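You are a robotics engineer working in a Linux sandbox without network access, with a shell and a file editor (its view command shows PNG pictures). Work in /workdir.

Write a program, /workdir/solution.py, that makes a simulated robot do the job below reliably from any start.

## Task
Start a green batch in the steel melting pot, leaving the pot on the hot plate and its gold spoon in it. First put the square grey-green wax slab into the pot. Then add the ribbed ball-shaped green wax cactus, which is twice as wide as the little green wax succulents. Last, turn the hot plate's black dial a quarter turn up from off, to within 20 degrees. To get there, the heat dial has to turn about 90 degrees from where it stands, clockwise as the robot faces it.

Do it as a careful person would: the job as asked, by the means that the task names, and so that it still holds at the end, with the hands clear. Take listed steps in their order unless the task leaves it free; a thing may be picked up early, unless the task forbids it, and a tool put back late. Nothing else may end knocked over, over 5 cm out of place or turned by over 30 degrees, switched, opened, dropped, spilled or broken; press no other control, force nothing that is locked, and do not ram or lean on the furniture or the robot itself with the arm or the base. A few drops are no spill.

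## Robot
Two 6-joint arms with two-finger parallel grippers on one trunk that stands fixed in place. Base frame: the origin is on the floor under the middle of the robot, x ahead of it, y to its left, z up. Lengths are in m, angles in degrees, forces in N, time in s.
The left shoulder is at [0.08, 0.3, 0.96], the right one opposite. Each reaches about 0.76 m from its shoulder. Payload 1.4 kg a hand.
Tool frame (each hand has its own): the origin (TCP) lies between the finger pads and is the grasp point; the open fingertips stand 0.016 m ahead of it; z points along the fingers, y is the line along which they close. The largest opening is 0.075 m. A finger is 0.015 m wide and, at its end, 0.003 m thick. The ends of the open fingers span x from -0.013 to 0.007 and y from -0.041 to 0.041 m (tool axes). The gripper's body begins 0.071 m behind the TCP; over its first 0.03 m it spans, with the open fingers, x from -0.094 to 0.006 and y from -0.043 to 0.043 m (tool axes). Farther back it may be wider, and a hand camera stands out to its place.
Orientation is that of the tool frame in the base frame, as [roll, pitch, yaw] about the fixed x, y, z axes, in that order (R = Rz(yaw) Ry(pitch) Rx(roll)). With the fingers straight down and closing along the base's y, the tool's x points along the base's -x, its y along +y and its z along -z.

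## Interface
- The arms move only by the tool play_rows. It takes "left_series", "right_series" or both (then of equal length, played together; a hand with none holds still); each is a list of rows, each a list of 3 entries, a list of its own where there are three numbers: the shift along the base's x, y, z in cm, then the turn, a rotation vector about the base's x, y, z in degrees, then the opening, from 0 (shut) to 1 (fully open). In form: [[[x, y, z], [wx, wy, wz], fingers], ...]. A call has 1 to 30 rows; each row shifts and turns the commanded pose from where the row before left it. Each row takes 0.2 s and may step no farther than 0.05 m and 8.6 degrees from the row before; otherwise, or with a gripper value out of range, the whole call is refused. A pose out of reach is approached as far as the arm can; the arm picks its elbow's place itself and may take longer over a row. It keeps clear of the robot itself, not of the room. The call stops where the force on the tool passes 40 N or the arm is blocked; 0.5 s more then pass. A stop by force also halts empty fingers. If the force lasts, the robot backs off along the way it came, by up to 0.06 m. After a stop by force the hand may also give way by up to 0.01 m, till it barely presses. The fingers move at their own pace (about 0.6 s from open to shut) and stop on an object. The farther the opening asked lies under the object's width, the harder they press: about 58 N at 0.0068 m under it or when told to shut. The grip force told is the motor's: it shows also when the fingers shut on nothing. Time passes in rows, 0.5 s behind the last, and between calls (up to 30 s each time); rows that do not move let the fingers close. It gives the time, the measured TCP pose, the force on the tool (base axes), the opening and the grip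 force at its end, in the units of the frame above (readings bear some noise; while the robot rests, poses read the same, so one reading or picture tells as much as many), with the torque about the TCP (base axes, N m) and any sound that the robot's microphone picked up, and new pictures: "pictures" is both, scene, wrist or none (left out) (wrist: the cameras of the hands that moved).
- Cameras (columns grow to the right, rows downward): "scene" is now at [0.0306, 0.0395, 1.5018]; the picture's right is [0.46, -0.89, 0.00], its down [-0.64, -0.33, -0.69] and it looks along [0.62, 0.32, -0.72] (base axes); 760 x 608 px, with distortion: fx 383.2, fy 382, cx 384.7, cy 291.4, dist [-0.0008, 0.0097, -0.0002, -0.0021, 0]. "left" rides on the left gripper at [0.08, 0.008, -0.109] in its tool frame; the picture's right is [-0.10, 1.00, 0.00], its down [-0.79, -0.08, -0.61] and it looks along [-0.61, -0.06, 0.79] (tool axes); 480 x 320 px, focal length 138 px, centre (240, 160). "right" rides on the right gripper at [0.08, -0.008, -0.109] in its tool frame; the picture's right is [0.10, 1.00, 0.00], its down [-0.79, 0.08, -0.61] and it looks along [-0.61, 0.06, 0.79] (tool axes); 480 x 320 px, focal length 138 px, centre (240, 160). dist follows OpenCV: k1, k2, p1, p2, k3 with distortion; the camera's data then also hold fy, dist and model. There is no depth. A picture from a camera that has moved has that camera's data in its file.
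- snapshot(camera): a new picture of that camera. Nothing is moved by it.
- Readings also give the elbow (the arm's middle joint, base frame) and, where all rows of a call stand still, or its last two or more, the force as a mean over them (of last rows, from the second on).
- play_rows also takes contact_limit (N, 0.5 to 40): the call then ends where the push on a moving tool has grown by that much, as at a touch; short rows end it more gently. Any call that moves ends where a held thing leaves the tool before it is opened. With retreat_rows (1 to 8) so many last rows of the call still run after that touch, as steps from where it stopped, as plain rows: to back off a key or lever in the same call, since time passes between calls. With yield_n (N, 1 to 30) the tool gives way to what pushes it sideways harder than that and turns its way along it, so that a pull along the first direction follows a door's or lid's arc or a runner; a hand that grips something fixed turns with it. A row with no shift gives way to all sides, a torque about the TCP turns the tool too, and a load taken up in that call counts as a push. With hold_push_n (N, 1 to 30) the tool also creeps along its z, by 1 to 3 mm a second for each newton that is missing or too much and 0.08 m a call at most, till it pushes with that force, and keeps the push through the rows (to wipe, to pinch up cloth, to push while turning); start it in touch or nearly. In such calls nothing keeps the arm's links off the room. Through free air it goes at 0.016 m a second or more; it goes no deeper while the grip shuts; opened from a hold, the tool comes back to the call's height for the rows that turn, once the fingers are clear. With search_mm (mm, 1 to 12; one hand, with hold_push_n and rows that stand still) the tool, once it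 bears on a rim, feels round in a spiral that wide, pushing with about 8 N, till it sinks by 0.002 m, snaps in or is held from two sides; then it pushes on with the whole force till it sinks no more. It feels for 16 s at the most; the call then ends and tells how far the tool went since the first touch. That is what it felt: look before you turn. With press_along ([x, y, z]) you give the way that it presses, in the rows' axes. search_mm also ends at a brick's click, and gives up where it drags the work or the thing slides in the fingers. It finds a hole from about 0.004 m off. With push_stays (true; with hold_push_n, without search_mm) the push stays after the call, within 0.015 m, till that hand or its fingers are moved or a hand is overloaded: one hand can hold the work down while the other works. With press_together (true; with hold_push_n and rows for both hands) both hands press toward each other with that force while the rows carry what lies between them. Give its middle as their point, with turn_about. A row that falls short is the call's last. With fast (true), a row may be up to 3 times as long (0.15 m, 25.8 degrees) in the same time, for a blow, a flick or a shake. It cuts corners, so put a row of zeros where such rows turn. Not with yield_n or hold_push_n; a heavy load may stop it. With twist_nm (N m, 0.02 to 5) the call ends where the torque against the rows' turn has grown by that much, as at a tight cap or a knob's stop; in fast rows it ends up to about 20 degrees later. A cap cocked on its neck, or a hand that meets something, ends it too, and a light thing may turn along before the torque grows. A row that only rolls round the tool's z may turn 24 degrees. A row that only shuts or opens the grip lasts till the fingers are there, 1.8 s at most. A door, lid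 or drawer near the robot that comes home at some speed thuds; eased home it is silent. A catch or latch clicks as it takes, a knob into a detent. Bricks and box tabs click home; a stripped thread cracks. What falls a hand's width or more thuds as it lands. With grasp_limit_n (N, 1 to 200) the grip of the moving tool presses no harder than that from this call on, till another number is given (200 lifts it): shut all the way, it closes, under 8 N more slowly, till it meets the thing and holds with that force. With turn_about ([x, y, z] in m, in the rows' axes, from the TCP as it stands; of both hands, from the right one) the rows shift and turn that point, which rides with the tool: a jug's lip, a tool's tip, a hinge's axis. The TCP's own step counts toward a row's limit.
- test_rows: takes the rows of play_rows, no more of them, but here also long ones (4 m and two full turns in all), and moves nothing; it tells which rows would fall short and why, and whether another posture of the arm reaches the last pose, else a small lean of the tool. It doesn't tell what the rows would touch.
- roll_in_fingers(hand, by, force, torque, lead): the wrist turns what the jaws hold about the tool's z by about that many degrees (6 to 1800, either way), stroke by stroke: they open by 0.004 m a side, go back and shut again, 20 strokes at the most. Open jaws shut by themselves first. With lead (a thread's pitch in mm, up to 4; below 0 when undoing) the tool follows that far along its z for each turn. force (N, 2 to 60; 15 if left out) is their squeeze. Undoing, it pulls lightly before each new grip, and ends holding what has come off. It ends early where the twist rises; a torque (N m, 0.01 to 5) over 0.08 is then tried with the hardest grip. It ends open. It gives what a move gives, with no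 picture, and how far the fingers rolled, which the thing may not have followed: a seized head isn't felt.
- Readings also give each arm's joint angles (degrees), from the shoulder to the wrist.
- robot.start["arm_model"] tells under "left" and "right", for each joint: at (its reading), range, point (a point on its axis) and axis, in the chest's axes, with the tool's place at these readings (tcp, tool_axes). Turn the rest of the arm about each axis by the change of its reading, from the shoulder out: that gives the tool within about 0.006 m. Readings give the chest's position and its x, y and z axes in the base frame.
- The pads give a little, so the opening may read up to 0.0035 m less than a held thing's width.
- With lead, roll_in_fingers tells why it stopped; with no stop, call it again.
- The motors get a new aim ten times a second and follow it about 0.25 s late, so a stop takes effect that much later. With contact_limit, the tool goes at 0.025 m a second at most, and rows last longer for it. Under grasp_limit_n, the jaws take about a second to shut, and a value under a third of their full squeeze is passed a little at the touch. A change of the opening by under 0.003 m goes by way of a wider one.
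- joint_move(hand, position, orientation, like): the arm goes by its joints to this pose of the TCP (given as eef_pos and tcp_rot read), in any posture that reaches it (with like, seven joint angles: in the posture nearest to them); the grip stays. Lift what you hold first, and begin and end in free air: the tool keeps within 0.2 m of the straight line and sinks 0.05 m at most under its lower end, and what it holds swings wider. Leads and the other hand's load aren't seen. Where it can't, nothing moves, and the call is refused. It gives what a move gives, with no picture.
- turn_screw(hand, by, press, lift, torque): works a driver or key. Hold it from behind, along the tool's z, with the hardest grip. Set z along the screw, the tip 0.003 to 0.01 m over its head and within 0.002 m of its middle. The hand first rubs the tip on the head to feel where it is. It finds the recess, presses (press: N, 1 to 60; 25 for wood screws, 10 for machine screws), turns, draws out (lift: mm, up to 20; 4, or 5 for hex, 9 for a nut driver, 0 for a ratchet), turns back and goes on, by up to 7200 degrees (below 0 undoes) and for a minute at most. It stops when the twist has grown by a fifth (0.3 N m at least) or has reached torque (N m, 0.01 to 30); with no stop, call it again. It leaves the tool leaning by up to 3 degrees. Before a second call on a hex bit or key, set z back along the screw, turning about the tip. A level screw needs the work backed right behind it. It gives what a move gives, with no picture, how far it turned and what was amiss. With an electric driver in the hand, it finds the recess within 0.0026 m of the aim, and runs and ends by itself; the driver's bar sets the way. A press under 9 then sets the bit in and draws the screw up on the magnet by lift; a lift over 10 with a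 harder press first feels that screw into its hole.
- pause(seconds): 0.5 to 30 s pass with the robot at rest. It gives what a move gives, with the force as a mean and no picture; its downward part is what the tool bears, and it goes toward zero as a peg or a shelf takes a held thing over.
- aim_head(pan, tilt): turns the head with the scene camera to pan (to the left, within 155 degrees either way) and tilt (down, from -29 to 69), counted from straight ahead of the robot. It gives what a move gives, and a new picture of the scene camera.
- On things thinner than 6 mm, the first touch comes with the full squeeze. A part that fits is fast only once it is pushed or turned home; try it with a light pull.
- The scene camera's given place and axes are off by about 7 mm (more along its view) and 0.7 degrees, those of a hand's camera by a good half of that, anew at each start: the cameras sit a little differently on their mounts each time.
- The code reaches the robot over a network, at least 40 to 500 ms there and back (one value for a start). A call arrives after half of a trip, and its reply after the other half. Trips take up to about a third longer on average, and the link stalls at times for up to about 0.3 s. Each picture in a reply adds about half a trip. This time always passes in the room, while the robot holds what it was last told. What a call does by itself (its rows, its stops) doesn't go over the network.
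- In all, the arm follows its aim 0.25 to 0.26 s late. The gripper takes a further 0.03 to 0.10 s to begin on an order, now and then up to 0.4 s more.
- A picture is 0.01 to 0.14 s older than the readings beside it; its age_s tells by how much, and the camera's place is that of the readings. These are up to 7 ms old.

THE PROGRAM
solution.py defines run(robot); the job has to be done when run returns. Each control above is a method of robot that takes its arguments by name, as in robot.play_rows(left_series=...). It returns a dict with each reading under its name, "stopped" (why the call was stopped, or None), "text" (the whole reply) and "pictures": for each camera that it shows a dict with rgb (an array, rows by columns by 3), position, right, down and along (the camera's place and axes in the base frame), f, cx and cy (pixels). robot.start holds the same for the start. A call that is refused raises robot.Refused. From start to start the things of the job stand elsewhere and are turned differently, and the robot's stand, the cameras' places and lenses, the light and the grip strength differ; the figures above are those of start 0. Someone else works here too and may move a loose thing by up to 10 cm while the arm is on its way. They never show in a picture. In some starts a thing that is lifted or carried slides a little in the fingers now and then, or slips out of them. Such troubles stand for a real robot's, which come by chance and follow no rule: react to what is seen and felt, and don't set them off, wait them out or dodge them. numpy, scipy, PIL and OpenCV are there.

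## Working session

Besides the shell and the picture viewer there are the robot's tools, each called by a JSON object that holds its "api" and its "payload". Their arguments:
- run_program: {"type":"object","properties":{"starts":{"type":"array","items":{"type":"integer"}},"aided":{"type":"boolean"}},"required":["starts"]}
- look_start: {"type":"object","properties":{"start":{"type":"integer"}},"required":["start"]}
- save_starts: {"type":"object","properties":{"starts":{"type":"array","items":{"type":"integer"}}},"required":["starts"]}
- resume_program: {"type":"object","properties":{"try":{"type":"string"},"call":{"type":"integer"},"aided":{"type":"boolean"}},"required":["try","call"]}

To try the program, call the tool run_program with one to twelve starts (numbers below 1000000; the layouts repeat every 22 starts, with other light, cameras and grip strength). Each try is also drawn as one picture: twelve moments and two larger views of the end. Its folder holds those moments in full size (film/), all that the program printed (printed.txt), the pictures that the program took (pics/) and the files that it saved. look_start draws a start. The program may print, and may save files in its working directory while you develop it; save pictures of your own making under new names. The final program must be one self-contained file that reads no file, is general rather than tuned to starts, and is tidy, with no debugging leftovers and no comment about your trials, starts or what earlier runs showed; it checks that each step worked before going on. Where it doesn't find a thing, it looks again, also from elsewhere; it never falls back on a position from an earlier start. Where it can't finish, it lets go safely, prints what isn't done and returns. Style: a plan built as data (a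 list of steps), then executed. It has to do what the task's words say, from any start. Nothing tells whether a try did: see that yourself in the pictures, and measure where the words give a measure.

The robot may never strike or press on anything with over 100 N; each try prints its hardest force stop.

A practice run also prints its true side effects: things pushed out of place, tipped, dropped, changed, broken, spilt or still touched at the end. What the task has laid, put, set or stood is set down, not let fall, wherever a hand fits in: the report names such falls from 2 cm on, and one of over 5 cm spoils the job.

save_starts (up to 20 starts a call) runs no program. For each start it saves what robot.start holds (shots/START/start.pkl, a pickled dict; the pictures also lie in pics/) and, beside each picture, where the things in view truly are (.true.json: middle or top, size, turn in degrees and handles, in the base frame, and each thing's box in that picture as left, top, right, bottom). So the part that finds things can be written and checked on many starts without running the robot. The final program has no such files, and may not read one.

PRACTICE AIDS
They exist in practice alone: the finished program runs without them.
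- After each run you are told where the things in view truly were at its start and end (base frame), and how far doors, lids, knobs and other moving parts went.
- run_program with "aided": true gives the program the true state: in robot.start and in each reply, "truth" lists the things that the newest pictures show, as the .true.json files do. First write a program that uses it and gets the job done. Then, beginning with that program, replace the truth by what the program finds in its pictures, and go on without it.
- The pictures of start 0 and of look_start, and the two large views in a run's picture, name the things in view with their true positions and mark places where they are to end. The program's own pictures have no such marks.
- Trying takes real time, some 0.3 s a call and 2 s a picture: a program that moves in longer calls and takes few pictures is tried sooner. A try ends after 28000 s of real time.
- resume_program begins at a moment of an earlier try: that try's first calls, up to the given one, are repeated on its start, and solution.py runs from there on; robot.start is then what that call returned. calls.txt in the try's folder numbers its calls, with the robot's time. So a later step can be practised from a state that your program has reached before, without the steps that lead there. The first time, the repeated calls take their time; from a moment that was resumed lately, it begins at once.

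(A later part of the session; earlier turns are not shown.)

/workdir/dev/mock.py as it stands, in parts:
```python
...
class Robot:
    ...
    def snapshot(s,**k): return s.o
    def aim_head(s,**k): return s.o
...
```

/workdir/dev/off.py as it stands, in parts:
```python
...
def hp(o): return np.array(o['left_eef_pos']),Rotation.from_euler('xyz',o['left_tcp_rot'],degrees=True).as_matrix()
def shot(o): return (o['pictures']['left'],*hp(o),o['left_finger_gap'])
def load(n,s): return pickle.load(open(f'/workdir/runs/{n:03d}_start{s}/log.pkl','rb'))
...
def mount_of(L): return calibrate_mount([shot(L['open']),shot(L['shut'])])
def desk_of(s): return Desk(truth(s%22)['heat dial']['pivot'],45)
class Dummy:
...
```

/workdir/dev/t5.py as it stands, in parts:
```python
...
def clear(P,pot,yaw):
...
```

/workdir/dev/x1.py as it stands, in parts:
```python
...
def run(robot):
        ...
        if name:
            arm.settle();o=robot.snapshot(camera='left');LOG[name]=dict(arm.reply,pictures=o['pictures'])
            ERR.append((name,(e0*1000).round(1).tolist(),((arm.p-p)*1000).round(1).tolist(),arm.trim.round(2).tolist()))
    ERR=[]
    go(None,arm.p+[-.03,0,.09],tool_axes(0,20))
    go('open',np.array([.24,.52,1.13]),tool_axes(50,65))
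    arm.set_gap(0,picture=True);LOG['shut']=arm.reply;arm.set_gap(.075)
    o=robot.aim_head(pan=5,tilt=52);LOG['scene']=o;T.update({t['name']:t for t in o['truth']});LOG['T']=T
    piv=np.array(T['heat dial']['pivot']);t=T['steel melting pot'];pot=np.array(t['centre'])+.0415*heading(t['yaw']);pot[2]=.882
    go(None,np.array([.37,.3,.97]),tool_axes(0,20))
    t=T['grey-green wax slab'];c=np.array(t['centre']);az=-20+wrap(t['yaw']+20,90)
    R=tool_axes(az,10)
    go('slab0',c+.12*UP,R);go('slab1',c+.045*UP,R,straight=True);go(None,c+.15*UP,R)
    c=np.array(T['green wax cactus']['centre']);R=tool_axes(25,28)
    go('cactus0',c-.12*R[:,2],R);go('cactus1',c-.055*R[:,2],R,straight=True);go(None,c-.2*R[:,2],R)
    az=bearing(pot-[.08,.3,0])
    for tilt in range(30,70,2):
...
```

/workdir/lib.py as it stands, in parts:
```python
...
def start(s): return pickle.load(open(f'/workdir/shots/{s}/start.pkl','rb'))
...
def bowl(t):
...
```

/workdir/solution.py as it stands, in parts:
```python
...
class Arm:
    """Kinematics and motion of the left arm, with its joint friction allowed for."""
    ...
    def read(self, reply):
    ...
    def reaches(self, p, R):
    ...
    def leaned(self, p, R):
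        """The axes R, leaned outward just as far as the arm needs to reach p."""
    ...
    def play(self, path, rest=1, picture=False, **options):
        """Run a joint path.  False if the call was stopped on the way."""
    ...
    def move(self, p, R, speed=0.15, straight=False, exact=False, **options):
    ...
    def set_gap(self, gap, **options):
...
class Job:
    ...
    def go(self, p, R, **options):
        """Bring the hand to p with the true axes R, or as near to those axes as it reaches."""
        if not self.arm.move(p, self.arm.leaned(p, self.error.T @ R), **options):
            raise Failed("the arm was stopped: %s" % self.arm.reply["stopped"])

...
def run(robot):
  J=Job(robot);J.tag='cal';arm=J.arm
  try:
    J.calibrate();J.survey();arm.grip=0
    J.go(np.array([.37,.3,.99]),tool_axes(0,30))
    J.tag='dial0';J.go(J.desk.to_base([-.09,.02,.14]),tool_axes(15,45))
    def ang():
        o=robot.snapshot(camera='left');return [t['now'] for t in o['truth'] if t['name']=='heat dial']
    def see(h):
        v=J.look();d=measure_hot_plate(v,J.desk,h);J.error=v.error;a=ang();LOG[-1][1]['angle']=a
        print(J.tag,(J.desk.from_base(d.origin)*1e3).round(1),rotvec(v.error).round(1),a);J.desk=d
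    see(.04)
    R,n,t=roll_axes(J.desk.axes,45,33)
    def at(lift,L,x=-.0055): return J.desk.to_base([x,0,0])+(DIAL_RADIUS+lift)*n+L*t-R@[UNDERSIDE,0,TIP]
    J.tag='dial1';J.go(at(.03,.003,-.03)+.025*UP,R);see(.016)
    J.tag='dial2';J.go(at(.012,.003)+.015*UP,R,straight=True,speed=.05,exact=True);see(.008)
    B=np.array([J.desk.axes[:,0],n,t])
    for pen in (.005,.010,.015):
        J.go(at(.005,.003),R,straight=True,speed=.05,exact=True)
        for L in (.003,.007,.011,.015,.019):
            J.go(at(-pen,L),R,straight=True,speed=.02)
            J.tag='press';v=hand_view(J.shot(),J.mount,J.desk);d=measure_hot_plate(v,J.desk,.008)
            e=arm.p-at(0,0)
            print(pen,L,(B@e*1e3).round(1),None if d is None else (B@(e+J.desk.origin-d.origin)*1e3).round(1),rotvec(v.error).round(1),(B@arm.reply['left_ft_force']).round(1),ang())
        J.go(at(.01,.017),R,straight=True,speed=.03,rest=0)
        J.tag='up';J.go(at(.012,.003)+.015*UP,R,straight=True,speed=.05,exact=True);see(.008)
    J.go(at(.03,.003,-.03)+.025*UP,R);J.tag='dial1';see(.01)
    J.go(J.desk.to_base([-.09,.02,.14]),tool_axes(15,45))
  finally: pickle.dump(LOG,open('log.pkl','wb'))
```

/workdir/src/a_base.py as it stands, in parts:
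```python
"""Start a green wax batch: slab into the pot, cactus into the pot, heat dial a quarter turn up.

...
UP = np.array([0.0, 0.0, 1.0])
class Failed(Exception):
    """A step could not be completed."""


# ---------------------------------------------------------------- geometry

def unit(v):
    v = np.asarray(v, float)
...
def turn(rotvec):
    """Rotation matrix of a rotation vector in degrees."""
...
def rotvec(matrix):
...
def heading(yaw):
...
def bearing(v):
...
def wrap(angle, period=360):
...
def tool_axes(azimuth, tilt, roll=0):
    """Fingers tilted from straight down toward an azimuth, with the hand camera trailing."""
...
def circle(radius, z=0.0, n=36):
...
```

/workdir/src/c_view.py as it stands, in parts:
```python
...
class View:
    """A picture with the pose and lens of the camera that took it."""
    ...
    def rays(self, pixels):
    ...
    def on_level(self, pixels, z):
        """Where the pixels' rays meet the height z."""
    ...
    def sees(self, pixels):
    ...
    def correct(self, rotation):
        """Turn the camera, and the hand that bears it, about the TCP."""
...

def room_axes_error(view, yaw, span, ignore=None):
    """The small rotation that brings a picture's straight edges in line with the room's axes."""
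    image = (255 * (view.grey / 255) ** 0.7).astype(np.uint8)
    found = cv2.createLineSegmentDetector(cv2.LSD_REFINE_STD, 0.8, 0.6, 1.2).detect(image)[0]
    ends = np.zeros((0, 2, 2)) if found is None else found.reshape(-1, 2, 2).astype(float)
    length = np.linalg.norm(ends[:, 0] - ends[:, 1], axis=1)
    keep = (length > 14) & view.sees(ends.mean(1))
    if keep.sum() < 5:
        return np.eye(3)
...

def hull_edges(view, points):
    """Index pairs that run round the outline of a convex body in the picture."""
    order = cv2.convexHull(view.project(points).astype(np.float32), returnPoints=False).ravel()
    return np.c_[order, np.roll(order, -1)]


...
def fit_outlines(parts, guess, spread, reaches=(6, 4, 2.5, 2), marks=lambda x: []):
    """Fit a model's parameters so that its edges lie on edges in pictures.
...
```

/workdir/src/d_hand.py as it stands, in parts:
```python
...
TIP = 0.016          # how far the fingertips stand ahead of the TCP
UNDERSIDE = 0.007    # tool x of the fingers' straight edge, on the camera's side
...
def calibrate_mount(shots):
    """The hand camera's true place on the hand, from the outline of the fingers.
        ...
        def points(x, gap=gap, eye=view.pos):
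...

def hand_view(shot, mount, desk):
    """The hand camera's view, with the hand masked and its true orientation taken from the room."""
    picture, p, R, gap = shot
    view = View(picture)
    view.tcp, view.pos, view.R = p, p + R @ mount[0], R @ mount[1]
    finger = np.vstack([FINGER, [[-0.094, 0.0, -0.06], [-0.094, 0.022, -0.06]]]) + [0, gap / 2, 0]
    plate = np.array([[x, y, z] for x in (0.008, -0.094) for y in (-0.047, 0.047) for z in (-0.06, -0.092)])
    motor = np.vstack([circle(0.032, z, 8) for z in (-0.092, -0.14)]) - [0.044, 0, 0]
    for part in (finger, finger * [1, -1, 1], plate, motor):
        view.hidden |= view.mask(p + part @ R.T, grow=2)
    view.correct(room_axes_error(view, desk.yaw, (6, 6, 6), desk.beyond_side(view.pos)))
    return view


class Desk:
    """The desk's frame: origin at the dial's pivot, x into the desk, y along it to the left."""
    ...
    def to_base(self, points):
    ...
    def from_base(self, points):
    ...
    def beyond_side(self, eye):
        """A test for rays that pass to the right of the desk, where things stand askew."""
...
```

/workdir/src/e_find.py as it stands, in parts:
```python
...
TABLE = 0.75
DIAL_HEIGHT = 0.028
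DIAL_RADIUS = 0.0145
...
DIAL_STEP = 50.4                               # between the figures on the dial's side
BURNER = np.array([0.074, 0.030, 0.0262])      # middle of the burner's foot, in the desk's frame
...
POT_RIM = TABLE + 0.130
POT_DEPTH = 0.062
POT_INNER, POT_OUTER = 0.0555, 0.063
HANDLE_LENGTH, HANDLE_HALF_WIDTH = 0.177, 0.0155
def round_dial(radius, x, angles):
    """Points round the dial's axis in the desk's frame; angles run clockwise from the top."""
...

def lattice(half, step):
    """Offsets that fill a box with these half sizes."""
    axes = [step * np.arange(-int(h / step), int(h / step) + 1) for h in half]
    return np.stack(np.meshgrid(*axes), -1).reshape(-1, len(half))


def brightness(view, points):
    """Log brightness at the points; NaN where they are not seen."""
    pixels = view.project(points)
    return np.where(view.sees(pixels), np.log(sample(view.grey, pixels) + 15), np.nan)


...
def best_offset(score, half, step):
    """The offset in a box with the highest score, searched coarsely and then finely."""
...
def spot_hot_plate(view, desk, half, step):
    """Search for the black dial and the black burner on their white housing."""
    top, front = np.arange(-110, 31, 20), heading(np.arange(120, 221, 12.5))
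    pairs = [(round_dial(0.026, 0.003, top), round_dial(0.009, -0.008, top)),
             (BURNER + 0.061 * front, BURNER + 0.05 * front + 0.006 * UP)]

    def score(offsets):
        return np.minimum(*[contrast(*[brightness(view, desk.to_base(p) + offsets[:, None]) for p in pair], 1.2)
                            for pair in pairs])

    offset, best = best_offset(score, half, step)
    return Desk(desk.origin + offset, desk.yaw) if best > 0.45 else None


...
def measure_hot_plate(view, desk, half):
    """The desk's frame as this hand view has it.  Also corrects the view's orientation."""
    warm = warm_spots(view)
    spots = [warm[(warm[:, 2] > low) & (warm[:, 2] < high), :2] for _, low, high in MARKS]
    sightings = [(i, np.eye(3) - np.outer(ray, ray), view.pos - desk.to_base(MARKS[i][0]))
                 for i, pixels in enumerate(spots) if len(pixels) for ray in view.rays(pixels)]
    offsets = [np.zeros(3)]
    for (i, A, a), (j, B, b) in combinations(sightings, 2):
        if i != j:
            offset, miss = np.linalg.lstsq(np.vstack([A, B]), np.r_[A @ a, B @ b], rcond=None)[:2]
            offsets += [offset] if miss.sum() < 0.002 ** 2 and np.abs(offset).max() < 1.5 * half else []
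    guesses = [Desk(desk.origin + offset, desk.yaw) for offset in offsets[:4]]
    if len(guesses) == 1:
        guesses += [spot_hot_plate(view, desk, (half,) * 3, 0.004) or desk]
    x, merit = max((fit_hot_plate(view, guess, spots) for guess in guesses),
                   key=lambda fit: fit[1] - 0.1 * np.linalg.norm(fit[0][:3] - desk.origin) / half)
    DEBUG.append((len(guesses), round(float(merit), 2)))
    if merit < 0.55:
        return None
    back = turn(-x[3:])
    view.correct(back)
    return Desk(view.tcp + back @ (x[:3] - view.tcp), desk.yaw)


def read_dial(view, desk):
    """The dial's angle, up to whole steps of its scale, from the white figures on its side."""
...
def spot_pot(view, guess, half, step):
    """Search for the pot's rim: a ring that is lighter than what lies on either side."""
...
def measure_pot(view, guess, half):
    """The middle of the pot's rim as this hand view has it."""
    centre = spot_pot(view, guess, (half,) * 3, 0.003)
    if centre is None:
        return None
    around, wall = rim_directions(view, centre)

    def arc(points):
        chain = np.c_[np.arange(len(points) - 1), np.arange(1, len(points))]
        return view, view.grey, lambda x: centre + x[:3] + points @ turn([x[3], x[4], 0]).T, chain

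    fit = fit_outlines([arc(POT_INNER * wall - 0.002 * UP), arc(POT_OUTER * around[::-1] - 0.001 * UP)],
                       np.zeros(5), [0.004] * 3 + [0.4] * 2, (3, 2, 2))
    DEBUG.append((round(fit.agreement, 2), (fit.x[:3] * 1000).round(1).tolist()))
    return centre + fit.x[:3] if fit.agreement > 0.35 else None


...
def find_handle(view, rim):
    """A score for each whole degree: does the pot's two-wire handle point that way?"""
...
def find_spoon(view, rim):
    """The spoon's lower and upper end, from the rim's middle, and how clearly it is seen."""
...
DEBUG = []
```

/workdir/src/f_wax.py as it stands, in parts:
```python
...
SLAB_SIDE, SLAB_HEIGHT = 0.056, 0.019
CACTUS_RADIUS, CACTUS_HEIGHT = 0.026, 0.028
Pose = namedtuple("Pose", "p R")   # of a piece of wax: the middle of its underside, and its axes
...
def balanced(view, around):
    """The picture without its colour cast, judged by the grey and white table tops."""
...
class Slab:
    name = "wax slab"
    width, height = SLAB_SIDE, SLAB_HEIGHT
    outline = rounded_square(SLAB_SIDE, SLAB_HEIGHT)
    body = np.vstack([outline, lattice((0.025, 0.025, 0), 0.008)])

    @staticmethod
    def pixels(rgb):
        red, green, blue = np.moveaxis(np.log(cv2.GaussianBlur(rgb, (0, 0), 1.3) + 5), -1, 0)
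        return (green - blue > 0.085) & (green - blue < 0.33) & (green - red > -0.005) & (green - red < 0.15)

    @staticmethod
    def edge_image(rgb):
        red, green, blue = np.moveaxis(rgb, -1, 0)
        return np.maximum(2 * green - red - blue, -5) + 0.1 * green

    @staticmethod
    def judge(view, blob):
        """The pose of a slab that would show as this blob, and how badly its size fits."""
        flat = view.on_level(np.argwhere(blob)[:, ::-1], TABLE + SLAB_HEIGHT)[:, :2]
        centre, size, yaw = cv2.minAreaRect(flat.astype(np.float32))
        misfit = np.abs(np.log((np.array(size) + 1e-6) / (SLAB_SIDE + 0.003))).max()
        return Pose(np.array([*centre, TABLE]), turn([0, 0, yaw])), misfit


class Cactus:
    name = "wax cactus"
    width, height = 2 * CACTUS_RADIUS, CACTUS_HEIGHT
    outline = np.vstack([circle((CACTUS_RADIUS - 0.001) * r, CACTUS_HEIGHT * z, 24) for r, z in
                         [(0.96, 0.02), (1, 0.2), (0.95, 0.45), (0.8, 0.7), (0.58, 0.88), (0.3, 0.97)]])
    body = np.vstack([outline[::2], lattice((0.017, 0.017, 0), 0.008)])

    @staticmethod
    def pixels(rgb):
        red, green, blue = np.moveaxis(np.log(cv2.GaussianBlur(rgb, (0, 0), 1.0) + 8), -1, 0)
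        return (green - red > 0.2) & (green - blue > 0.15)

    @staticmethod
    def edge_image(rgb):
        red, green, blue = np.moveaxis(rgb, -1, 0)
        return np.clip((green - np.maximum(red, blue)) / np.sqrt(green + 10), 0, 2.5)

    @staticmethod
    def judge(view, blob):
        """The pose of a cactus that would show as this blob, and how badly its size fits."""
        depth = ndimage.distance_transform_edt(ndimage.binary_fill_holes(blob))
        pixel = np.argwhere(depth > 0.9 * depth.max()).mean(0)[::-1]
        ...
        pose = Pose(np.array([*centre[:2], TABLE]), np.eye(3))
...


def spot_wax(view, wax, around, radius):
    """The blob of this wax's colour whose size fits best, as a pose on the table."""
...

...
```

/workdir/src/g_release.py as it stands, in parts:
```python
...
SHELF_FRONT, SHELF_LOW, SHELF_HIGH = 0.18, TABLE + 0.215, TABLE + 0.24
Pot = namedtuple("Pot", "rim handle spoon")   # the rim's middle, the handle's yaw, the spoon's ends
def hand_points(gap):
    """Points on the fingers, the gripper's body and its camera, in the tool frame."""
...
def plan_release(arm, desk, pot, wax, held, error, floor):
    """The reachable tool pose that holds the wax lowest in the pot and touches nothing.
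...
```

View /tmp/a.png

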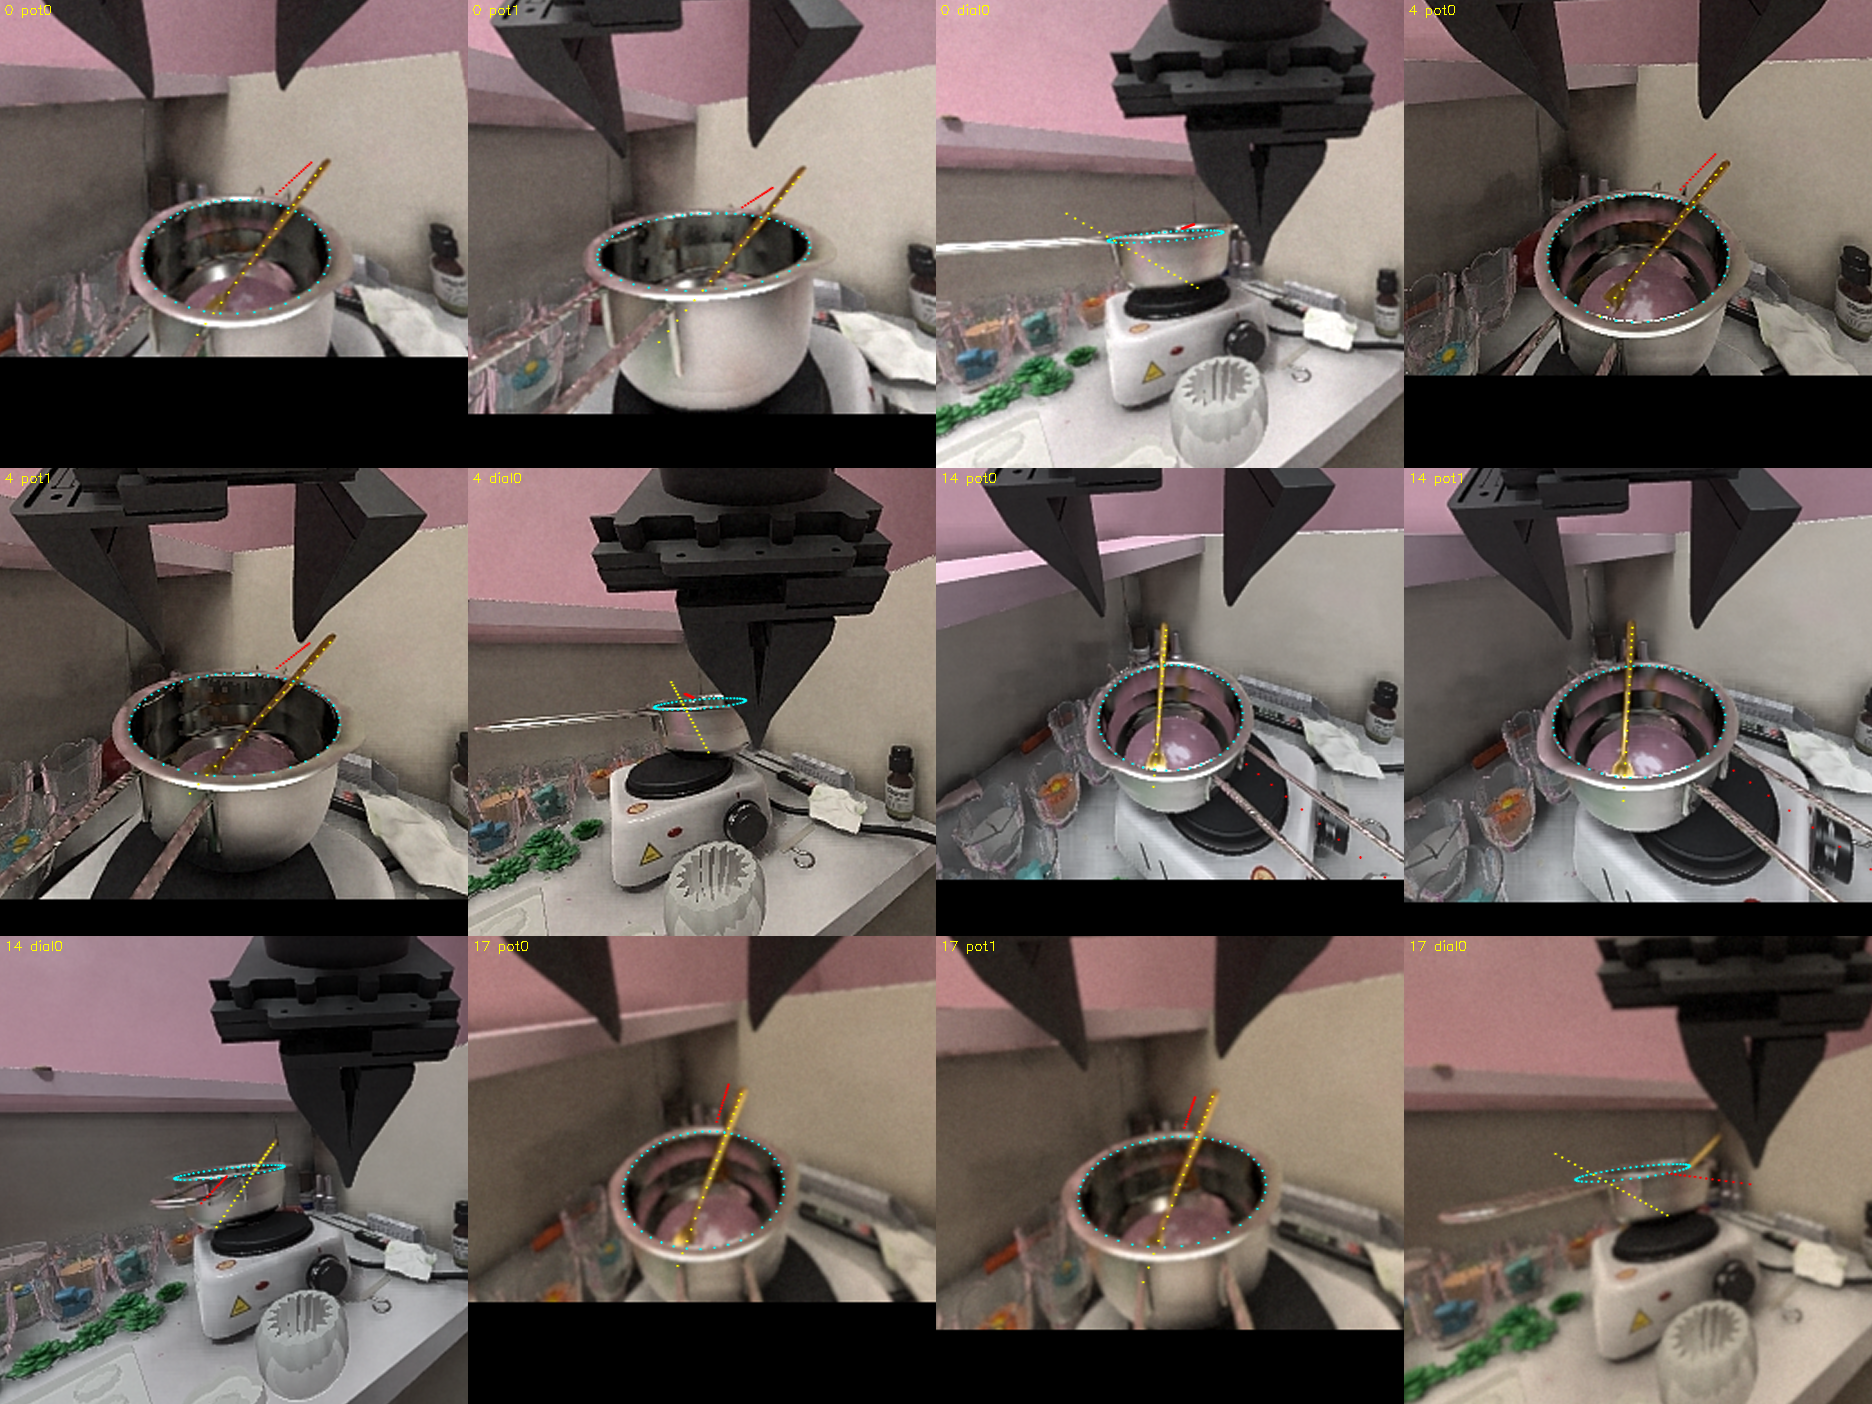

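```bash
cd /workdir; python3 - <<'E'
import re
# ---- c_view: share the line finder between levelling and the desk's yaw
s=open('src/c_view.py').read()
a=s.index('def room_axes_error');b=s.index('def hull_edges')
new='''class Lines:
    """A picture's straight edges, most of which run along the room's three axes."""

    def __init__(self, view, ignore=lambda rays: False):
        image = (255 * (view.grey / 255) ** 0.7).astype(np.uint8)
        found = cv2.createLineSegmentDetector(cv2.LSD_REFINE_STD, 0.8, 0.6, 1.2).detect(image)[0]
        ends = np.zeros((1, 2, 2)) if found is None else found.reshape(-1, 2, 2).astype(float)
        a, b, length = view.rays(ends[:, 0]), view.rays(ends[:, 1]), np.linalg.norm(ends[:, 0] - ends[:, 1], axis=1)
        keep = (length > 14) & view.sees(ends.mean(1)) & np.logical_not(ignore(a + b))
        self.normal, self.middle, self.length = unit(np.cross(a, b))[keep], unit(a + b)[keep], length[keep]
        self.noise = np.radians(0.25) + 0.35 / self.length

    def slant(self, axes):
        """By how much each edge misses each of these axes."""
        return self.normal @ axes / np.sqrt(np.maximum(1 - (self.middle @ axes) ** 2, 0.05))

    def support(self, axes):
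        return np.exp(-0.5 * (np.abs(self.slant(axes)).min(-1) / (self.noise + 0.009)) ** 2) @ self.length / 40

    def room_yaw(self):
        """The room's yaw, up to quarter turns."""
        yaws = np.arange(0, 90, 0.25)
        return yaws[ndimage.gaussian_filter1d(self.support(turn(yaws[:, None] * UP)), 3, mode="wrap").argmax()]

    def camera_error(self, yaw, span):
        """The small rotation of the camera that brings the edges in line with the room."""
        def axes(w):
            return turn(-w) @ turn([0, 0, yaw])

        grid = lattice((span,) * 3, 1.0)
        w = grid[np.argmax(self.support(axes(grid)) - 2 * ((grid / span) ** 2).sum(1))]
        for _ in range(3):
            off = np.abs(self.slant(axes(w)))
            rows = np.flatnonzero(off.min(1) < 3 * self.noise + 0.009)
            axis = off.argmin(1)[rows]
            w = least_squares(lambda w: np.r_[self.slant(axes(w))[rows, axis] / self.noise[rows], 2 * w / span],
                              w, loss="cauchy").x
        return turn(w)


'''
open('src/c_view.py','w').write(s[:a]+new+s[b:])
# ---- lattice moves to the base
s=open('src/e_find.py').read()
a=s.index('def lattice');b=s.index('def brightness');lat=s[a:b];s=s[:a]+s[b:]
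s=s.replace("    centre = spot_pot(view, guess, (half,) * 3, 0.003)\n","    centre = spot_pot(view, guess, (half,) * 3, 0.003) if half else guess\n")
s=s.replace("np.zeros(5), [0.004] * 3 + [0.4] * 2, (3, 2, 2))","np.zeros(5), [0.004] * 3 + [0.4] * 2, (3, 2, 2) if half else (5, 3, 2))")
s=s.replace('''    offset, best = best_offset(score, half, step)
    return Desk(desk.origin + offset, desk.yaw) if best > 0.45 else None''','''    offset, best = best_offset(score, half, step)
    return Desk(desk.origin + offset, desk.yaw), best''')
s=s.replace("[spot_hot_plate(view, desk, (half,) * 3, 0.004) or desk]","[spot_hot_plate(view, desk, (half,) * 3, 0.004)[0]]")
open('src/e_find.py','w').write(s)
s=open('src/a_base.py').read();open('src/a_base.py','w').write(s+lat)
s=open('src/d_hand.py').read()
s=s.replace('''def hand_view(shot, mount, desk):
    """The hand camera's view, with the hand masked and its true orientation taken from the room."""''','''def hand_view(shot, mount, desk, error=np.eye(3), span=6):
    """The hand camera's view, with the hand masked and its true orientation taken from the room.

    That orientation is sought within span degrees of the error seen last."""''')
s=s.replace("    view.correct(room_axes_error(view, desk.yaw, (6, 6, 6), desk.beyond_side(view.pos)))","    view.correct(error)\n    view.correct(Lines(view, desk.beyond_side(view.pos)).camera_error(desk.yaw, span))")
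open('src/d_hand.py','w').write(s)
# ---- wax
s=open('src/f_wax.py').read()
a=s.index('def spot_wax')
s=s[:a]+'''def spot_wax(view, wax, around, radius, tolerance):
    """The blob of this wax's colour whose size fits best, as a pose on the table."""
    rgb = balanced(view, around)
    mask = cv2.morphologyEx(wax.pixels(rgb).astype(np.uint8), cv2.MORPH_CLOSE, np.ones((3, 3)))
    mask = cv2.morphologyEx(mask & (1 - view.hidden), cv2.MORPH_OPEN, np.ones((3, 3)))
    count, labels, stats, centres = cv2.connectedComponentsWithStats(mask)
    near = np.linalg.norm(view.on_level(centres, TABLE) - around, axis=1) < radius
    found = [wax.judge(view, labels == i) for i in range(1, count) if near[i] and stats[i, cv2.CC_STAT_AREA] > 50]
    DEBUG.append(sorted(round(float(f[1]), 2) for f in found)[:3])
    pose, misfit = min(found, key=lambda f: f[1], default=(None, 9))
    return pose if misfit < tolerance else None


def measure_wax(view, wax, last):
    """The pose of a piece of wax that lies where it was seen last, or not far from there."""
    image = wax.edge_image(balanced(view, last.p))

    def fitted(guess):
        fit = fit_outlines([(view, image, lambda x: guess.p + x[:3] + wax.outline @ (turn(x[3] * UP) @ guess.R).T, None)],
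                           np.zeros(4), [0.02, 0.02, 0.02, 10], (8, 6, 4, 2.5, 2))
        pose = Pose(guess.p + fit.x[:3], turn(fit.x[3] * UP) @ guess.R)
        shown = view.mask(pose.p + wax.outline @ pose.R.T) > view.hidden
        coloured = np.sum(wax.pixels(balanced(view, last.p)) & shown) / max(shown.sum(), 1)
        DEBUG.append((round(fit.agreement, 2), round(float(coloured), 2), round(float(pose.p[2] - TABLE), 3)))
        return pose, fit.agreement * (coloured > 0.4) * (-0.03 < pose.p[2] - TABLE < 0.04)

    spotted = spot_wax(view, wax, last.p, 0.16, 0.4)
    pose, agreement = max((fitted(guess) for guess in (spotted, last) if guess), key=lambda fit: fit[1])
    return pose if agreement > 0.5 else None


def measure_held(view, wax, held, R):
    """The pose of held wax in the tool frame.  It can slide along the pads and pivot between them."""
    def moved(x):
        return Pose(turn(x[3:]) @ held.p + x[:3], turn(x[3:]) @ held.R)

    def outline(x):
        pose = moved(x)
        return view.tcp + (pose.p + wax.outline @ pose.R.T) @ R.T

    image = wax.edge_image(balanced(view, view.tcp * [1, 1, 0] + TABLE * UP))
    fit = fit_outlines([(view, image, outline, None)], np.zeros(6), [0.006, 0.001, 0.004, 1, 4, 2], (9, 6, 4, 2.5, 2))
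    DEBUG.append(("held", round(fit.agreement, 2), (fit.x * [1e3, 1e3, 1e3, 1, 1, 1]).round(1).tolist()))
    return moved(fit.x) if fit.agreement > 0.45 else None


def share_in_pot(view, wax, rim):
    """How much of the pot's mouth shows this wax's colour."""
    mouth = view.mask(rim + circle(POT_INNER - 0.004)) > view.hidden
    return np.sum(wax.pixels(balanced(view, rim * [1, 1, 0] + TABLE * UP)) & mouth) / max(mouth.sum(), 1)


'''
open('src/f_wax.py','w').write(s)
E
cat > src/h_job.py <<'E'
# ---------------------------------------------------------------- the job

PARK = np.array([0.24, 0.52, 1.13])     # out of the head camera's way, fingers against the wall
TRAVEL = TABLE + 0.2                    # TCP height that clears everything on the desk
WORK_AREA = np.array([0.45, 0.25, TABLE])
HEAD_AIMS = [(5, 52), (20, 45), (-10, 45), (10, 62)]


class Job:
    def __init__(self, robot):
        self.robot, self.arm = robot, Arm(robot)
        self.mount = self.desk = self.pot = None
        self.places = {}                # where each piece of wax was seen last
        self.wax = self.held = None     # what the fingers hold, and its pose in the tool frame
        self.error = np.eye(3)          # from the hand's read axes to its true ones, as last seen

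    # ------------------------------------------------------------ moving and looking

    def radial(self, p):
        return bearing(p - self.arm.points[0])

    def go(self, p, R, **options):
        """Bring the hand to p with the true axes R, or as near to those axes as it reaches."""
        arm = self.arm
        done = arm.move(p, arm.leaned(p, self.error.T @ R), **options)
        if self.wax and not done:
            arm.play([], rest=3)
        if self.wax and arm.gap < 0.5 * self.wax.width:
            raise Slipped("the %s slipped out" % self.wax.name)
        if not done:
            raise Failed("the arm was stopped")

    def shift(self, offset, **options):
        self.go(self.arm.p + offset, self.error @ self.arm.R, straight=True, **options)

    def travel(self, p, R):
        """Go to a pose by way of the free air over the desk."""
        if self.arm.p[2] < TRAVEL - 0.015:
            self.shift((TRAVEL - self.arm.p[2]) * UP, speed=0.12, rest=0)
        if p[2] < TRAVEL:
            self.go(np.r_[p[:2], TRAVEL], R, rest=0)
        self.go(p, R, straight=p[2] < TRAVEL, speed=0.1 if p[2] < TRAVEL else 0.15, rest=2)

    def park(self):
        self.travel(PARK, tool_axes(50, 65))

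    def shot(self):
        arm = self.arm
        reply = self.robot.snapshot(camera="left")
        LOG.append((self.tag, dict(arm.reply, pictures=reply["pictures"], truth=reply.get("truth"), state=self.state())))
        return reply["pictures"]["left"], arm.p, arm.R, arm.gap

    def state(self):
        return dict(mount=self.mount, desk=self.desk and (self.desk.origin, self.desk.yaw), error=self.error,
                    pot=self.pot and tuple(self.pot), held=self.held and tuple(self.held), wax=self.wax and self.wax.name,
                    places={k.name: v and tuple(v) for k, v in self.places.items()})

    def look(self, near=False):
        """A view from the hand.  near: the hand has hardly turned since the last one."""
        view = hand_view(self.shot(), self.mount, self.desk, *((self.error, 2) if near else ()))
        self.error = view.error
        if self.wax:
            R = view.error @ self.arm.R
            self.held = measure_held(view, self.wax, self.held, R) or self.held
            view.hidden |= view.mask(view.tcp + (self.held.p + self.wax.body @ self.held.R.T) @ R.T, grow=4)
        return view

    def head_views(self):
        for pan, tilt in HEAD_AIMS:
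            reply = self.robot.aim_head(pan=pan, tilt=tilt)
            LOG.append(("scene", reply))
            yield View(reply["pictures"]["scene"])

    # ------------------------------------------------------------ getting ready

    def calibrate(self):
        self.tag = "cal"
        self.park()
        for _ in range(3):
            shots = []
            for gap in (0, Arm.MAX_GAP):
                self.arm.set_gap(gap)
                shots.append(self.shot())
            self.mount = calibrate_mount(shots)
            if self.mount:
                return
            self.shift(0.03 * UP)
        raise Failed("the hand camera does not show the fingers")

    def survey(self):
        for view in self.head_views():
            yaw = Lines(view).room_yaw()
            desk, score = max((spot_hot_plate(view, Desk(WORK_AREA + DIAL_HEIGHT * UP, facing), (0.45, 0.42, 0), 0.006)
                               for facing in (yaw, yaw - 90)), key=lambda found: found[1])
            rim = spot_pot(view, np.r_[desk.to_base(BURNER)[:2], POT_RIM], (0.07, 0.07, 0), 0.003)
            say("survey", yaw, desk.origin, score, rim)
            if score > 0.45 and rim is not None:
                self.desk, self.pot = desk, Pot(rim, None, None)
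                self.places = {wax: spot_wax(view, wax, WORK_AREA, 0.5, 0.26) for wax in (Slab, Cactus)}
                return
        raise Failed("the hot plate and its pot are not in sight")

    # ------------------------------------------------------------ the pot

    def over_pot(self, back, up, tilt):
        """A pose from which the hand camera looks into the pot, clear of the shelf."""
        rim = self.pot.rim
        p, R = rim - back * heading(self.radial(rim)) + up * UP, tool_axes(self.radial(rim), tilt)
        depth = self.desk.from_base(p + hand_points(self.arm.gap) @ R.T)[:, 0].max()
        return p - max(depth - SHELF_FRONT + 0.035, 0) * self.desk.axes[:, 0], R

    def find_pot(self, back, up, tilt):
        """Look at the pot from above; if it is not where it was, look more widely."""
        for half in (0.03, 0.06, 0.11):
            self.travel(*self.over_pot(back, up, tilt))
            view = self.look()
            rim = measure_pot(view, self.pot.rim, half)
            say("pot", rim is not None and rim - self.pot.rim, rotvec(view.error))
            if rim is not None:
                self.pot = self.pot._replace(rim=rim)
                return view
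            back, up = back + 0.03, up + 0.01
        raise Failed("the pot is not in sight")

    def inspect_pot(self):
        self.tag = "handle"
        view = self.find_pot(0.13, 0.1, 30)
        handle = find_handle(view, self.pot.rim).argmax()
        say("handle", handle)
        truth = [t for t in LOG[-1][1]["truth"] or [] if t["name"] == "steel melting pot"]
        self.pot = self.pot._replace(handle=truth[0]["yaw"] + 180 if truth else handle)

    # ------------------------------------------------------------ the wax

    def search(self, wax):
        self.park()
        for view in self.head_views():
            self.places[wax] = spot_wax(view, wax, WORK_AREA, 0.5, 0.3)
            if self.places[wax]:
                return
        raise Failed("the %s is not in sight" % wax.name)

    def grasp_pose(self, wax, azimuth):
        """TCP and axes with the fingertips just over the table, on both sides of the wax."""
        pose = self.places[wax]
        if wax is Slab:
            azimuth += wrap(bearing(pose.R[:, 0]) - azimuth, 90)
        R = tool_axes(azimuth, wax.tilt)
        return pose.p + wax.overreach * heading(azimuth) + 0.003 * UP - R @ [UNDERSIDE, 0, TIP], R

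    def approach(self, wax):
        """Close in on the wax, look by look.  False if it is lost from sight."""
        azimuth = self.radial(self.places[wax].p) if wax is Slab else self.desk.yaw - 20
        p, R = self.grasp_pose(wax, azimuth)
        self.travel(p - 0.12 * R[:, 2], R)
        distance = 0.12
        for _ in range(7):
            view = self.look(near=distance < 0.1)
            last, self.places[wax] = self.places[wax], measure_wax(view, wax, self.places[wax])
            say("look", distance, self.places[wax] and self.places[wax].p - last.p, rotvec(view.error))
            if self.places[wax] is None:
                return False
            p, R = self.grasp_pose(wax, azimuth)
            aside = np.linalg.norm(np.cross(p - self.arm.p, R[:, 2]))
            if distance < 0.1 and aside < 0.006:
                self.go(p, R, straight=True, speed=0.05, exact=True)
                return True
            if distance < 0.1 and aside > 0.02:
                self.shift(-0.06 * R[:, 2])
            distance = 0.12 if aside > 0.035 else 0.045
            self.go(p - distance * R[:, 2], R, straight=True, speed=0.08, exact=distance < 0.1)
        return False

    def pick(self, wax):
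        arm = self.arm
        for _ in range(4):
            self.tag = "pick " + wax.name
            if self.places[wax] is None:
                self.search(wax)
            arm.set_gap(wax.opening)
            if not self.approach(wax):
                self.places[wax] = None
                continue
            R, pose = self.error @ arm.R, self.places[wax]
            self.tag = "open"; self.shot()
            arm.set_gap(0, grasp_limit_n=wax.squeeze)
            arm.play([], rest=5)
            say("grip", arm.gap, arm.reply["left_gripper_force"], R.T @ (pose.p - arm.p))
            if abs(arm.gap - wax.width + 0.003) < 0.01:
                self.wax, self.held = wax, Pose(R.T @ (pose.p - arm.p) * [1, 0, 1], R.T @ pose.R)
                self.tag = "shut"; self.shot()
                self.shift(0.02 * UP, speed=0.05, rest=0)
                self.shift(-0.09 * R[:, 2], speed=0.1)
                self.tag = "lifted"; self.look()
                say("lifted", arm.gap, self.held.p)
                return
            arm.set_gap(wax.opening)
            self.shift(-0.1 * R[:, 2], speed=0.08)
        raise Failed("the %s could not be picked up" % wax.name)

    def put_in_pot(self, floor):
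        arm, wax = self.arm, self.wax
        self.tag = "over " + wax.name
        view = self.find_pot(0.03, 0.11, 45)
        spoon, clearness = find_spoon(view, self.pot.rim)
        self.pot = self.pot._replace(spoon=spoon)
        before = share_in_pot(view, wax, self.pot.rim)
        tcp, R = plan_release(arm, self.desk, self.pot, wax, self.held, self.error, floor)
        lowest = (tcp + (self.held.p + wax.body @ self.held.R.T) @ R.T)[:, 2].min()
        say("plan", tcp, lowest, bearing(spoon[1] - spoon[0]), clearness, self.held.p)
        for height, half in ((0.04, 0.012), (0.012, 0), (lowest / 2, 0)):
            self.tag = "down %.3f" % height
            self.go(self.pot.rim + tcp + (height - lowest) * UP, R, straight=True, speed=0.05, exact=True)
            view = self.look(near=not half)
            rim = measure_pot(view, self.pot.rim, half)
            say(self.tag, rim is not None and rim - self.pot.rim, rotvec(view.error), arm.p - self.pot.rim - tcp)
            if rim is not None:
                self.pot = self.pot._replace(rim=rim)
        self.go(self.pot.rim + tcp, R, straight=True, speed=0.03)
        self.tag = "bottom"; self.shot()
        say("bottom", arm.p - self.pot.rim - tcp, arm.reply["left_ft_force"])
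        self.wax = self.held = None
        arm.set_gap(wax.width + 0.007)
        arm.play([], rest=3)
        self.tag = "released"; self.shot()
        self.shift(0.07 * UP, speed=0.05, rest=0)
        self.tag = "check " + wax.name
        view = self.find_pot(0.03, 0.11, 45)
        say("share", before, share_in_pot(view, wax, self.pot.rim))

    def add(self, wax, floor):
        for _ in range(4):
            try:
                self.pick(wax)
                return self.put_in_pot(floor)
            except Slipped as trouble:
                say(trouble, self.arm.reply["stopped"])
                self.wax = self.held = self.places[wax] = None
        raise Failed("the %s keeps slipping" % wax.name)

    # ------------------------------------------------------------ the dial

    def see_dial(self, half, near):
        for attempt in range(3):
            view = self.look(near and not attempt)
            desk = measure_hot_plate(view, self.desk, half * (1 + attempt))
            if desk:
                say(self.tag, self.desk.from_base(desk.origin), rotvec(view.error))
                self.desk, self.error = desk, view.error
                return view
            self.shift(0.008 * UP - 0.008 * self.desk.axes[:, 0])
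        raise Failed("the dial is not in sight")

    def turn_dial(self, target):
        """Roll the dial round with the underside of the shut fingers, stroke by stroke."""
        self.arm.grip = 0
        self.tag = "dial0"
        front = self.desk.to_base([-0.1, 0.03, 0.15]), tool_axes(self.desk.yaw - 30, 45)
        self.travel(*front)
        self.see_dial(0.04, False)
        R, normal, tangent = plan_rolling(self.arm, self.desk, self.pot, self.error)

        def go(lift, along, offset=(0, 0, 0), **options):
            self.go(touch_dial(self.desk, R, normal, tangent, lift, along) + self.desk.axes @ offset, R, **options)

        self.tag = "dial1"
        go(0.03, 0.003, (-0.025, 0, 0.025))
        self.see_dial(0.016, False)
        angle, way, press = 0.0, 0, 0.012
        for _ in range(16):
            self.tag = "dial2"
            go(0.012, 0.003, (0, 0, 0.015), straight=True, speed=0.05, exact=True)
            reading = read_dial(self.see_dial(0.008, True), self.desk)
            if reading is None:
                continue
            progress = wrap(reading - angle - 18 * way, DIAL_STEP) + 18 * way
            angle += progress
            say("angle", angle, [t["now"] for t in LOG[-1][1]["truth"] or [] if t["name"] == "heat dial"])
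            if abs(angle - target) < 8:
                break
            if way and progress * way < 8:
                press = min(press + 0.003, 0.021)
            way = np.sign(target - angle)
            first, last = (0.002, 0.002 + np.clip(0.004 + abs(target - angle) / 2500, 0.008, 0.012))[::int(way)]
            go(0.005, first, straight=True, speed=0.05, exact=True)
            go(-press, first, straight=True, speed=0.03, rest=0)
            go(-press, last, straight=True, speed=0.015)
            go(0.01, last, straight=True, speed=0.04, rest=0)
        go(0.03, 0.003, (-0.025, 0, 0.025), straight=True, speed=0.06, rest=0)
        self.go(*front)
        if abs(angle - target) > 15:
            raise Failed("the dial stands at about %.0f degrees" % angle)


PLAN = [
    ("check the hand camera", Job.calibrate, {}),
    ("find the hot plate, the pot and the wax", Job.survey, {}),
    ("look at the pot", Job.inspect_pot, {}),
    ("put the slab into the pot", Job.add, {"wax": Slab, "floor": -POT_DEPTH}),
    ("put the cactus into the pot", Job.add, {"wax": Cactus, "floor": SLAB_HEIGHT + 0.006 - POT_DEPTH}),
    ("turn the dial a quarter turn up", Job.turn_dial, {"target": 90}),
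    ("take the hand away", Job.park, {}),
]


def run(robot):
    job = Job(robot)
    try:
        for index, (name, step, arguments) in enumerate(PLAN):
            try:
                step(job, **arguments)
            except (Failed, robot.Refused) as trouble:
                print("Stopped, because %s. Not done: %s." % (trouble, "; ".join(step[0] for step in PLAN[index:])))
                return
        print("Done.")
    finally:
        import pickle
        pickle.dump(LOG, open("log.pkl", "wb"))
        open("say.txt", "w").write("\n".join(SAID))


LOG, SAID = [], []


def say(*things):
    def show(t):
        if isinstance(t, (np.ndarray, list)) and len(t) and not isinstance(t[0], (str, list, tuple)):
            t = np.array(t, float)
            return str((t * 1000 if np.abs(t).max() < 0.15 else t).round(3 if 0.15 <= np.abs(t).max() < 1.0 else 1).tolist()).replace(" ", "")
        return "%.3f" % t if isinstance(t, float) else str(t)
    SAID.append(" ".join(map(show, things)) + "   | " + str(DEBUG).replace("np.float64", "").replace("np.int64", "").replace(" ", ""))
    DEBUG.clear()
E
cat >> src/g_release.py <<'E'
# ---------------------------------------------------------------- how to reach the dial

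def touch_dial(desk, R, normal, tangent, lift, along):
    """The TCP with the fingers' underside lift over the dial's side, their tips along past the touch."""
    return desk.to_base([-0.0055, 0, 0]) + (DIAL_RADIUS + lift) * normal + along * tangent - R @ [UNDERSIDE, 0, TIP]


def plan_rolling(arm, desk, pot, error):
    """Tool axes that lay the shut fingers on the dial with most room to spare, and the dial's
    normal and clockwise tangent at that place."""
    hand = hand_points(0)
    hand = hand[hand[:, 2] < -0.02]
    options = []
    for place, slant in lattice((6, 6), 1) * 2 + [44, 34]:
        normal = desk.axes @ round_dial(1, 0, place)
        tangent = np.cross(desk.axes[:, 0], normal)
        along = np.cos(np.radians(slant)) * tangent + np.sin(np.radians(slant)) * desk.axes[:, 0]
        R = np.stack([-normal, np.cross(normal, along), along], 1)
        poses = [touch_dial(desk, R, normal, tangent, *at) for at in ((-0.012, 0.014), (0, 0.014), (0.025, -0.008))]
        cloud = np.vstack([p + hand @ R.T for p in poses[1:]])
        flat, over = (cloud - pot.rim)[:, :2], np.maximum(cloud[:, 2] - pot.rim[2], 0)
        handle = heading(pot.handle)[:2]
        on_handle = np.clip(flat @ handle, 0, HANDLE_LENGTH - HANDLE_HALF_WIDTH)[:, None] * handle
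        beside_handle = np.maximum(np.linalg.norm(flat - on_handle, axis=1) - HANDLE_HALF_WIDTH, 0)
        room = min(np.hypot(np.maximum(np.linalg.norm(flat, axis=1) - POT_OUTER, 0), over).min(),
                   np.hypot(beside_handle, cloud[:, 2] - pot.rim[2] + 0.004).min() - 0.004,
                   cloud[:, 2].min() - desk.origin[2] + DIAL_HEIGHT - 0.012, 0.02)
        options.append((room - 2e-4 * np.hypot(place - 44, slant - 33), poses, R, normal, tangent, (place, slant)))
    for merit, poses, R, normal, tangent, info in sorted(options, key=lambda option: -option[0]):
        if all(arm.reaches(p, error.T @ R) for p in poses):
            DEBUG.append((info, round(merit, 3)))
            return R, normal, tangent
    raise Failed("the dial is out of reach")


E
python3 - <<'E'
s=open('/workdir/src/a_base.py').read()
s=s.replace('''    """A step could not be completed."""
''','''    """A step could not be completed."""


class Slipped(Failed):
    """The fingers have lost what they held."""
''');open('/workdir/src/a_base.py','w').write(s)
s=open('/workdir/src/f_wax.py').read()
s=s.replace('''    width, height = SLAB_SIDE, SLAB_HEIGHT
''','''    width, height = SLAB_SIDE, SLAB_HEIGHT
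    opening, squeeze, tilt, overreach = 0.075, 25, 0, 0.004   # how it is gripped
''').replace('''    width, height = 2 * CACTUS_RADIUS, CACTUS_HEIGHT
''','''    width, height = 2 * CACTUS_RADIUS, CACTUS_HEIGHT
    opening, squeeze, tilt, overreach = 0.069, 25, 28, 0.0
''');open('/workdir/src/f_wax.py','w').write(s)
E
cat src/[a-y]_*.py > solution.py; python3 -m pyflakes solution.py 2>&1 | head; cat > /tmp/a.py <<'E'
exec(open('/workdir/dev/off.py').read())
for s in range(0,22):
    v=View(start(s)['pictures']['scene']);print(Lines(v).room_yaw(),end=' ')
for s in (0,4,14,17):
    L=load(9,s);v=View(L['scene']['pictures']['scene'] if 'pictures' in L['scene'] else L['scene']);y=Lines(v).room_yaw()
    print(y,[round(spot_hot_plate(v, Desk(WORK_AREA + DIAL_HEIGHT * UP, f), (0.45, 0.42, 0), 0.006)[1],2) for f in (y,y-90)])
    m=mount_of(L);print(rotvec(hand_view(shot(L['pot0']),m,desk_of(s)).error).round(1))
for s in (0,3,4,1,14,16,17,19):
    T=truth(s)['steel melting pot'];c=bowl(T);c[2]=POT_RIM;arm=Arm(Dummy(start(s)));DEBUG.clear()
    for e in ([0,0,0],[0,-4,0],[0,4,0],[0,0,4],[0,0,-4]):
        try: plan_rolling(arm,desk_of(s),Pot(c,T['yaw']+180,None),turn(e))
        except Failed: DEBUG.append(None)
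    print(s,[d and (int(d[0][0]),int(d[0][1]),float(d[1])) for d in DEBUG])
E
python3 /tmp/a.py
```

```text
python3.13: No module named pyflakes
45.0 45.0 45.0 45.5 45.5 44.25 45.5 44.75 44.75 44.5 44.75 45.0 44.5 45.25 45.25 45.0 45.25 44.5 45.75 44.5 45.75 44.75 45.0 [np.float32(0.79), np.float32(0.45)]
[-0.6  1.4 -0. ]
45.5 [np.float32(0.79), np.float32(0.53)]
[-1.9  4.4  4.6]
45.25 [np.float32(0.87), np.float32(0.52)]
[ 0.1 -1.  -1.9]
44.5 [np.float32(0.96), np.float32(0.49)]
[ 1.6 -4.3 -3.5]
0 [(42, 32, 0.02), (38, 26, 0.014), (44, 32, 0.02), (44, 34, 0.02), (40, 28, 0.018)]
3 [(44, 32, 0.02), (42, 32, 0.02), (44, 32, 0.02), (44, 32, 0.02), (44, 32, 0.02)]
4 [(44, 32, 0.02), (44, 32, 0.02), (44, 32, 0.02), (44, 32, 0.02), (44, 32, 0.02)]
1 [(44, 32, 0.02), (44, 32, 0.02), (44, 32, 0.02), (44, 32, 0.02), (44, 32, 0.02)]
14 [(46, 38, 0.019), (46, 38, 0.019), (46, 38, 0.019), (46, 38, 0.019), (46, 38, 0.019)]
16 [(44, 32, 0.02), (44, 32, 0.02), (44, 32, 0.02), (44, 32, 0.02), (44, 32, 0.02)]
17 [(44, 32, 0.02), (44, 32, 0.02), (44, 32, 0.02), (44, 32, 0.02), (44, 32, 0.02)]
19 [(44, 32, 0.02), (44, 32, 0.02), (44, 32, 0.02), (44, 32, 0.02), (44, 32, 0.02)]
```

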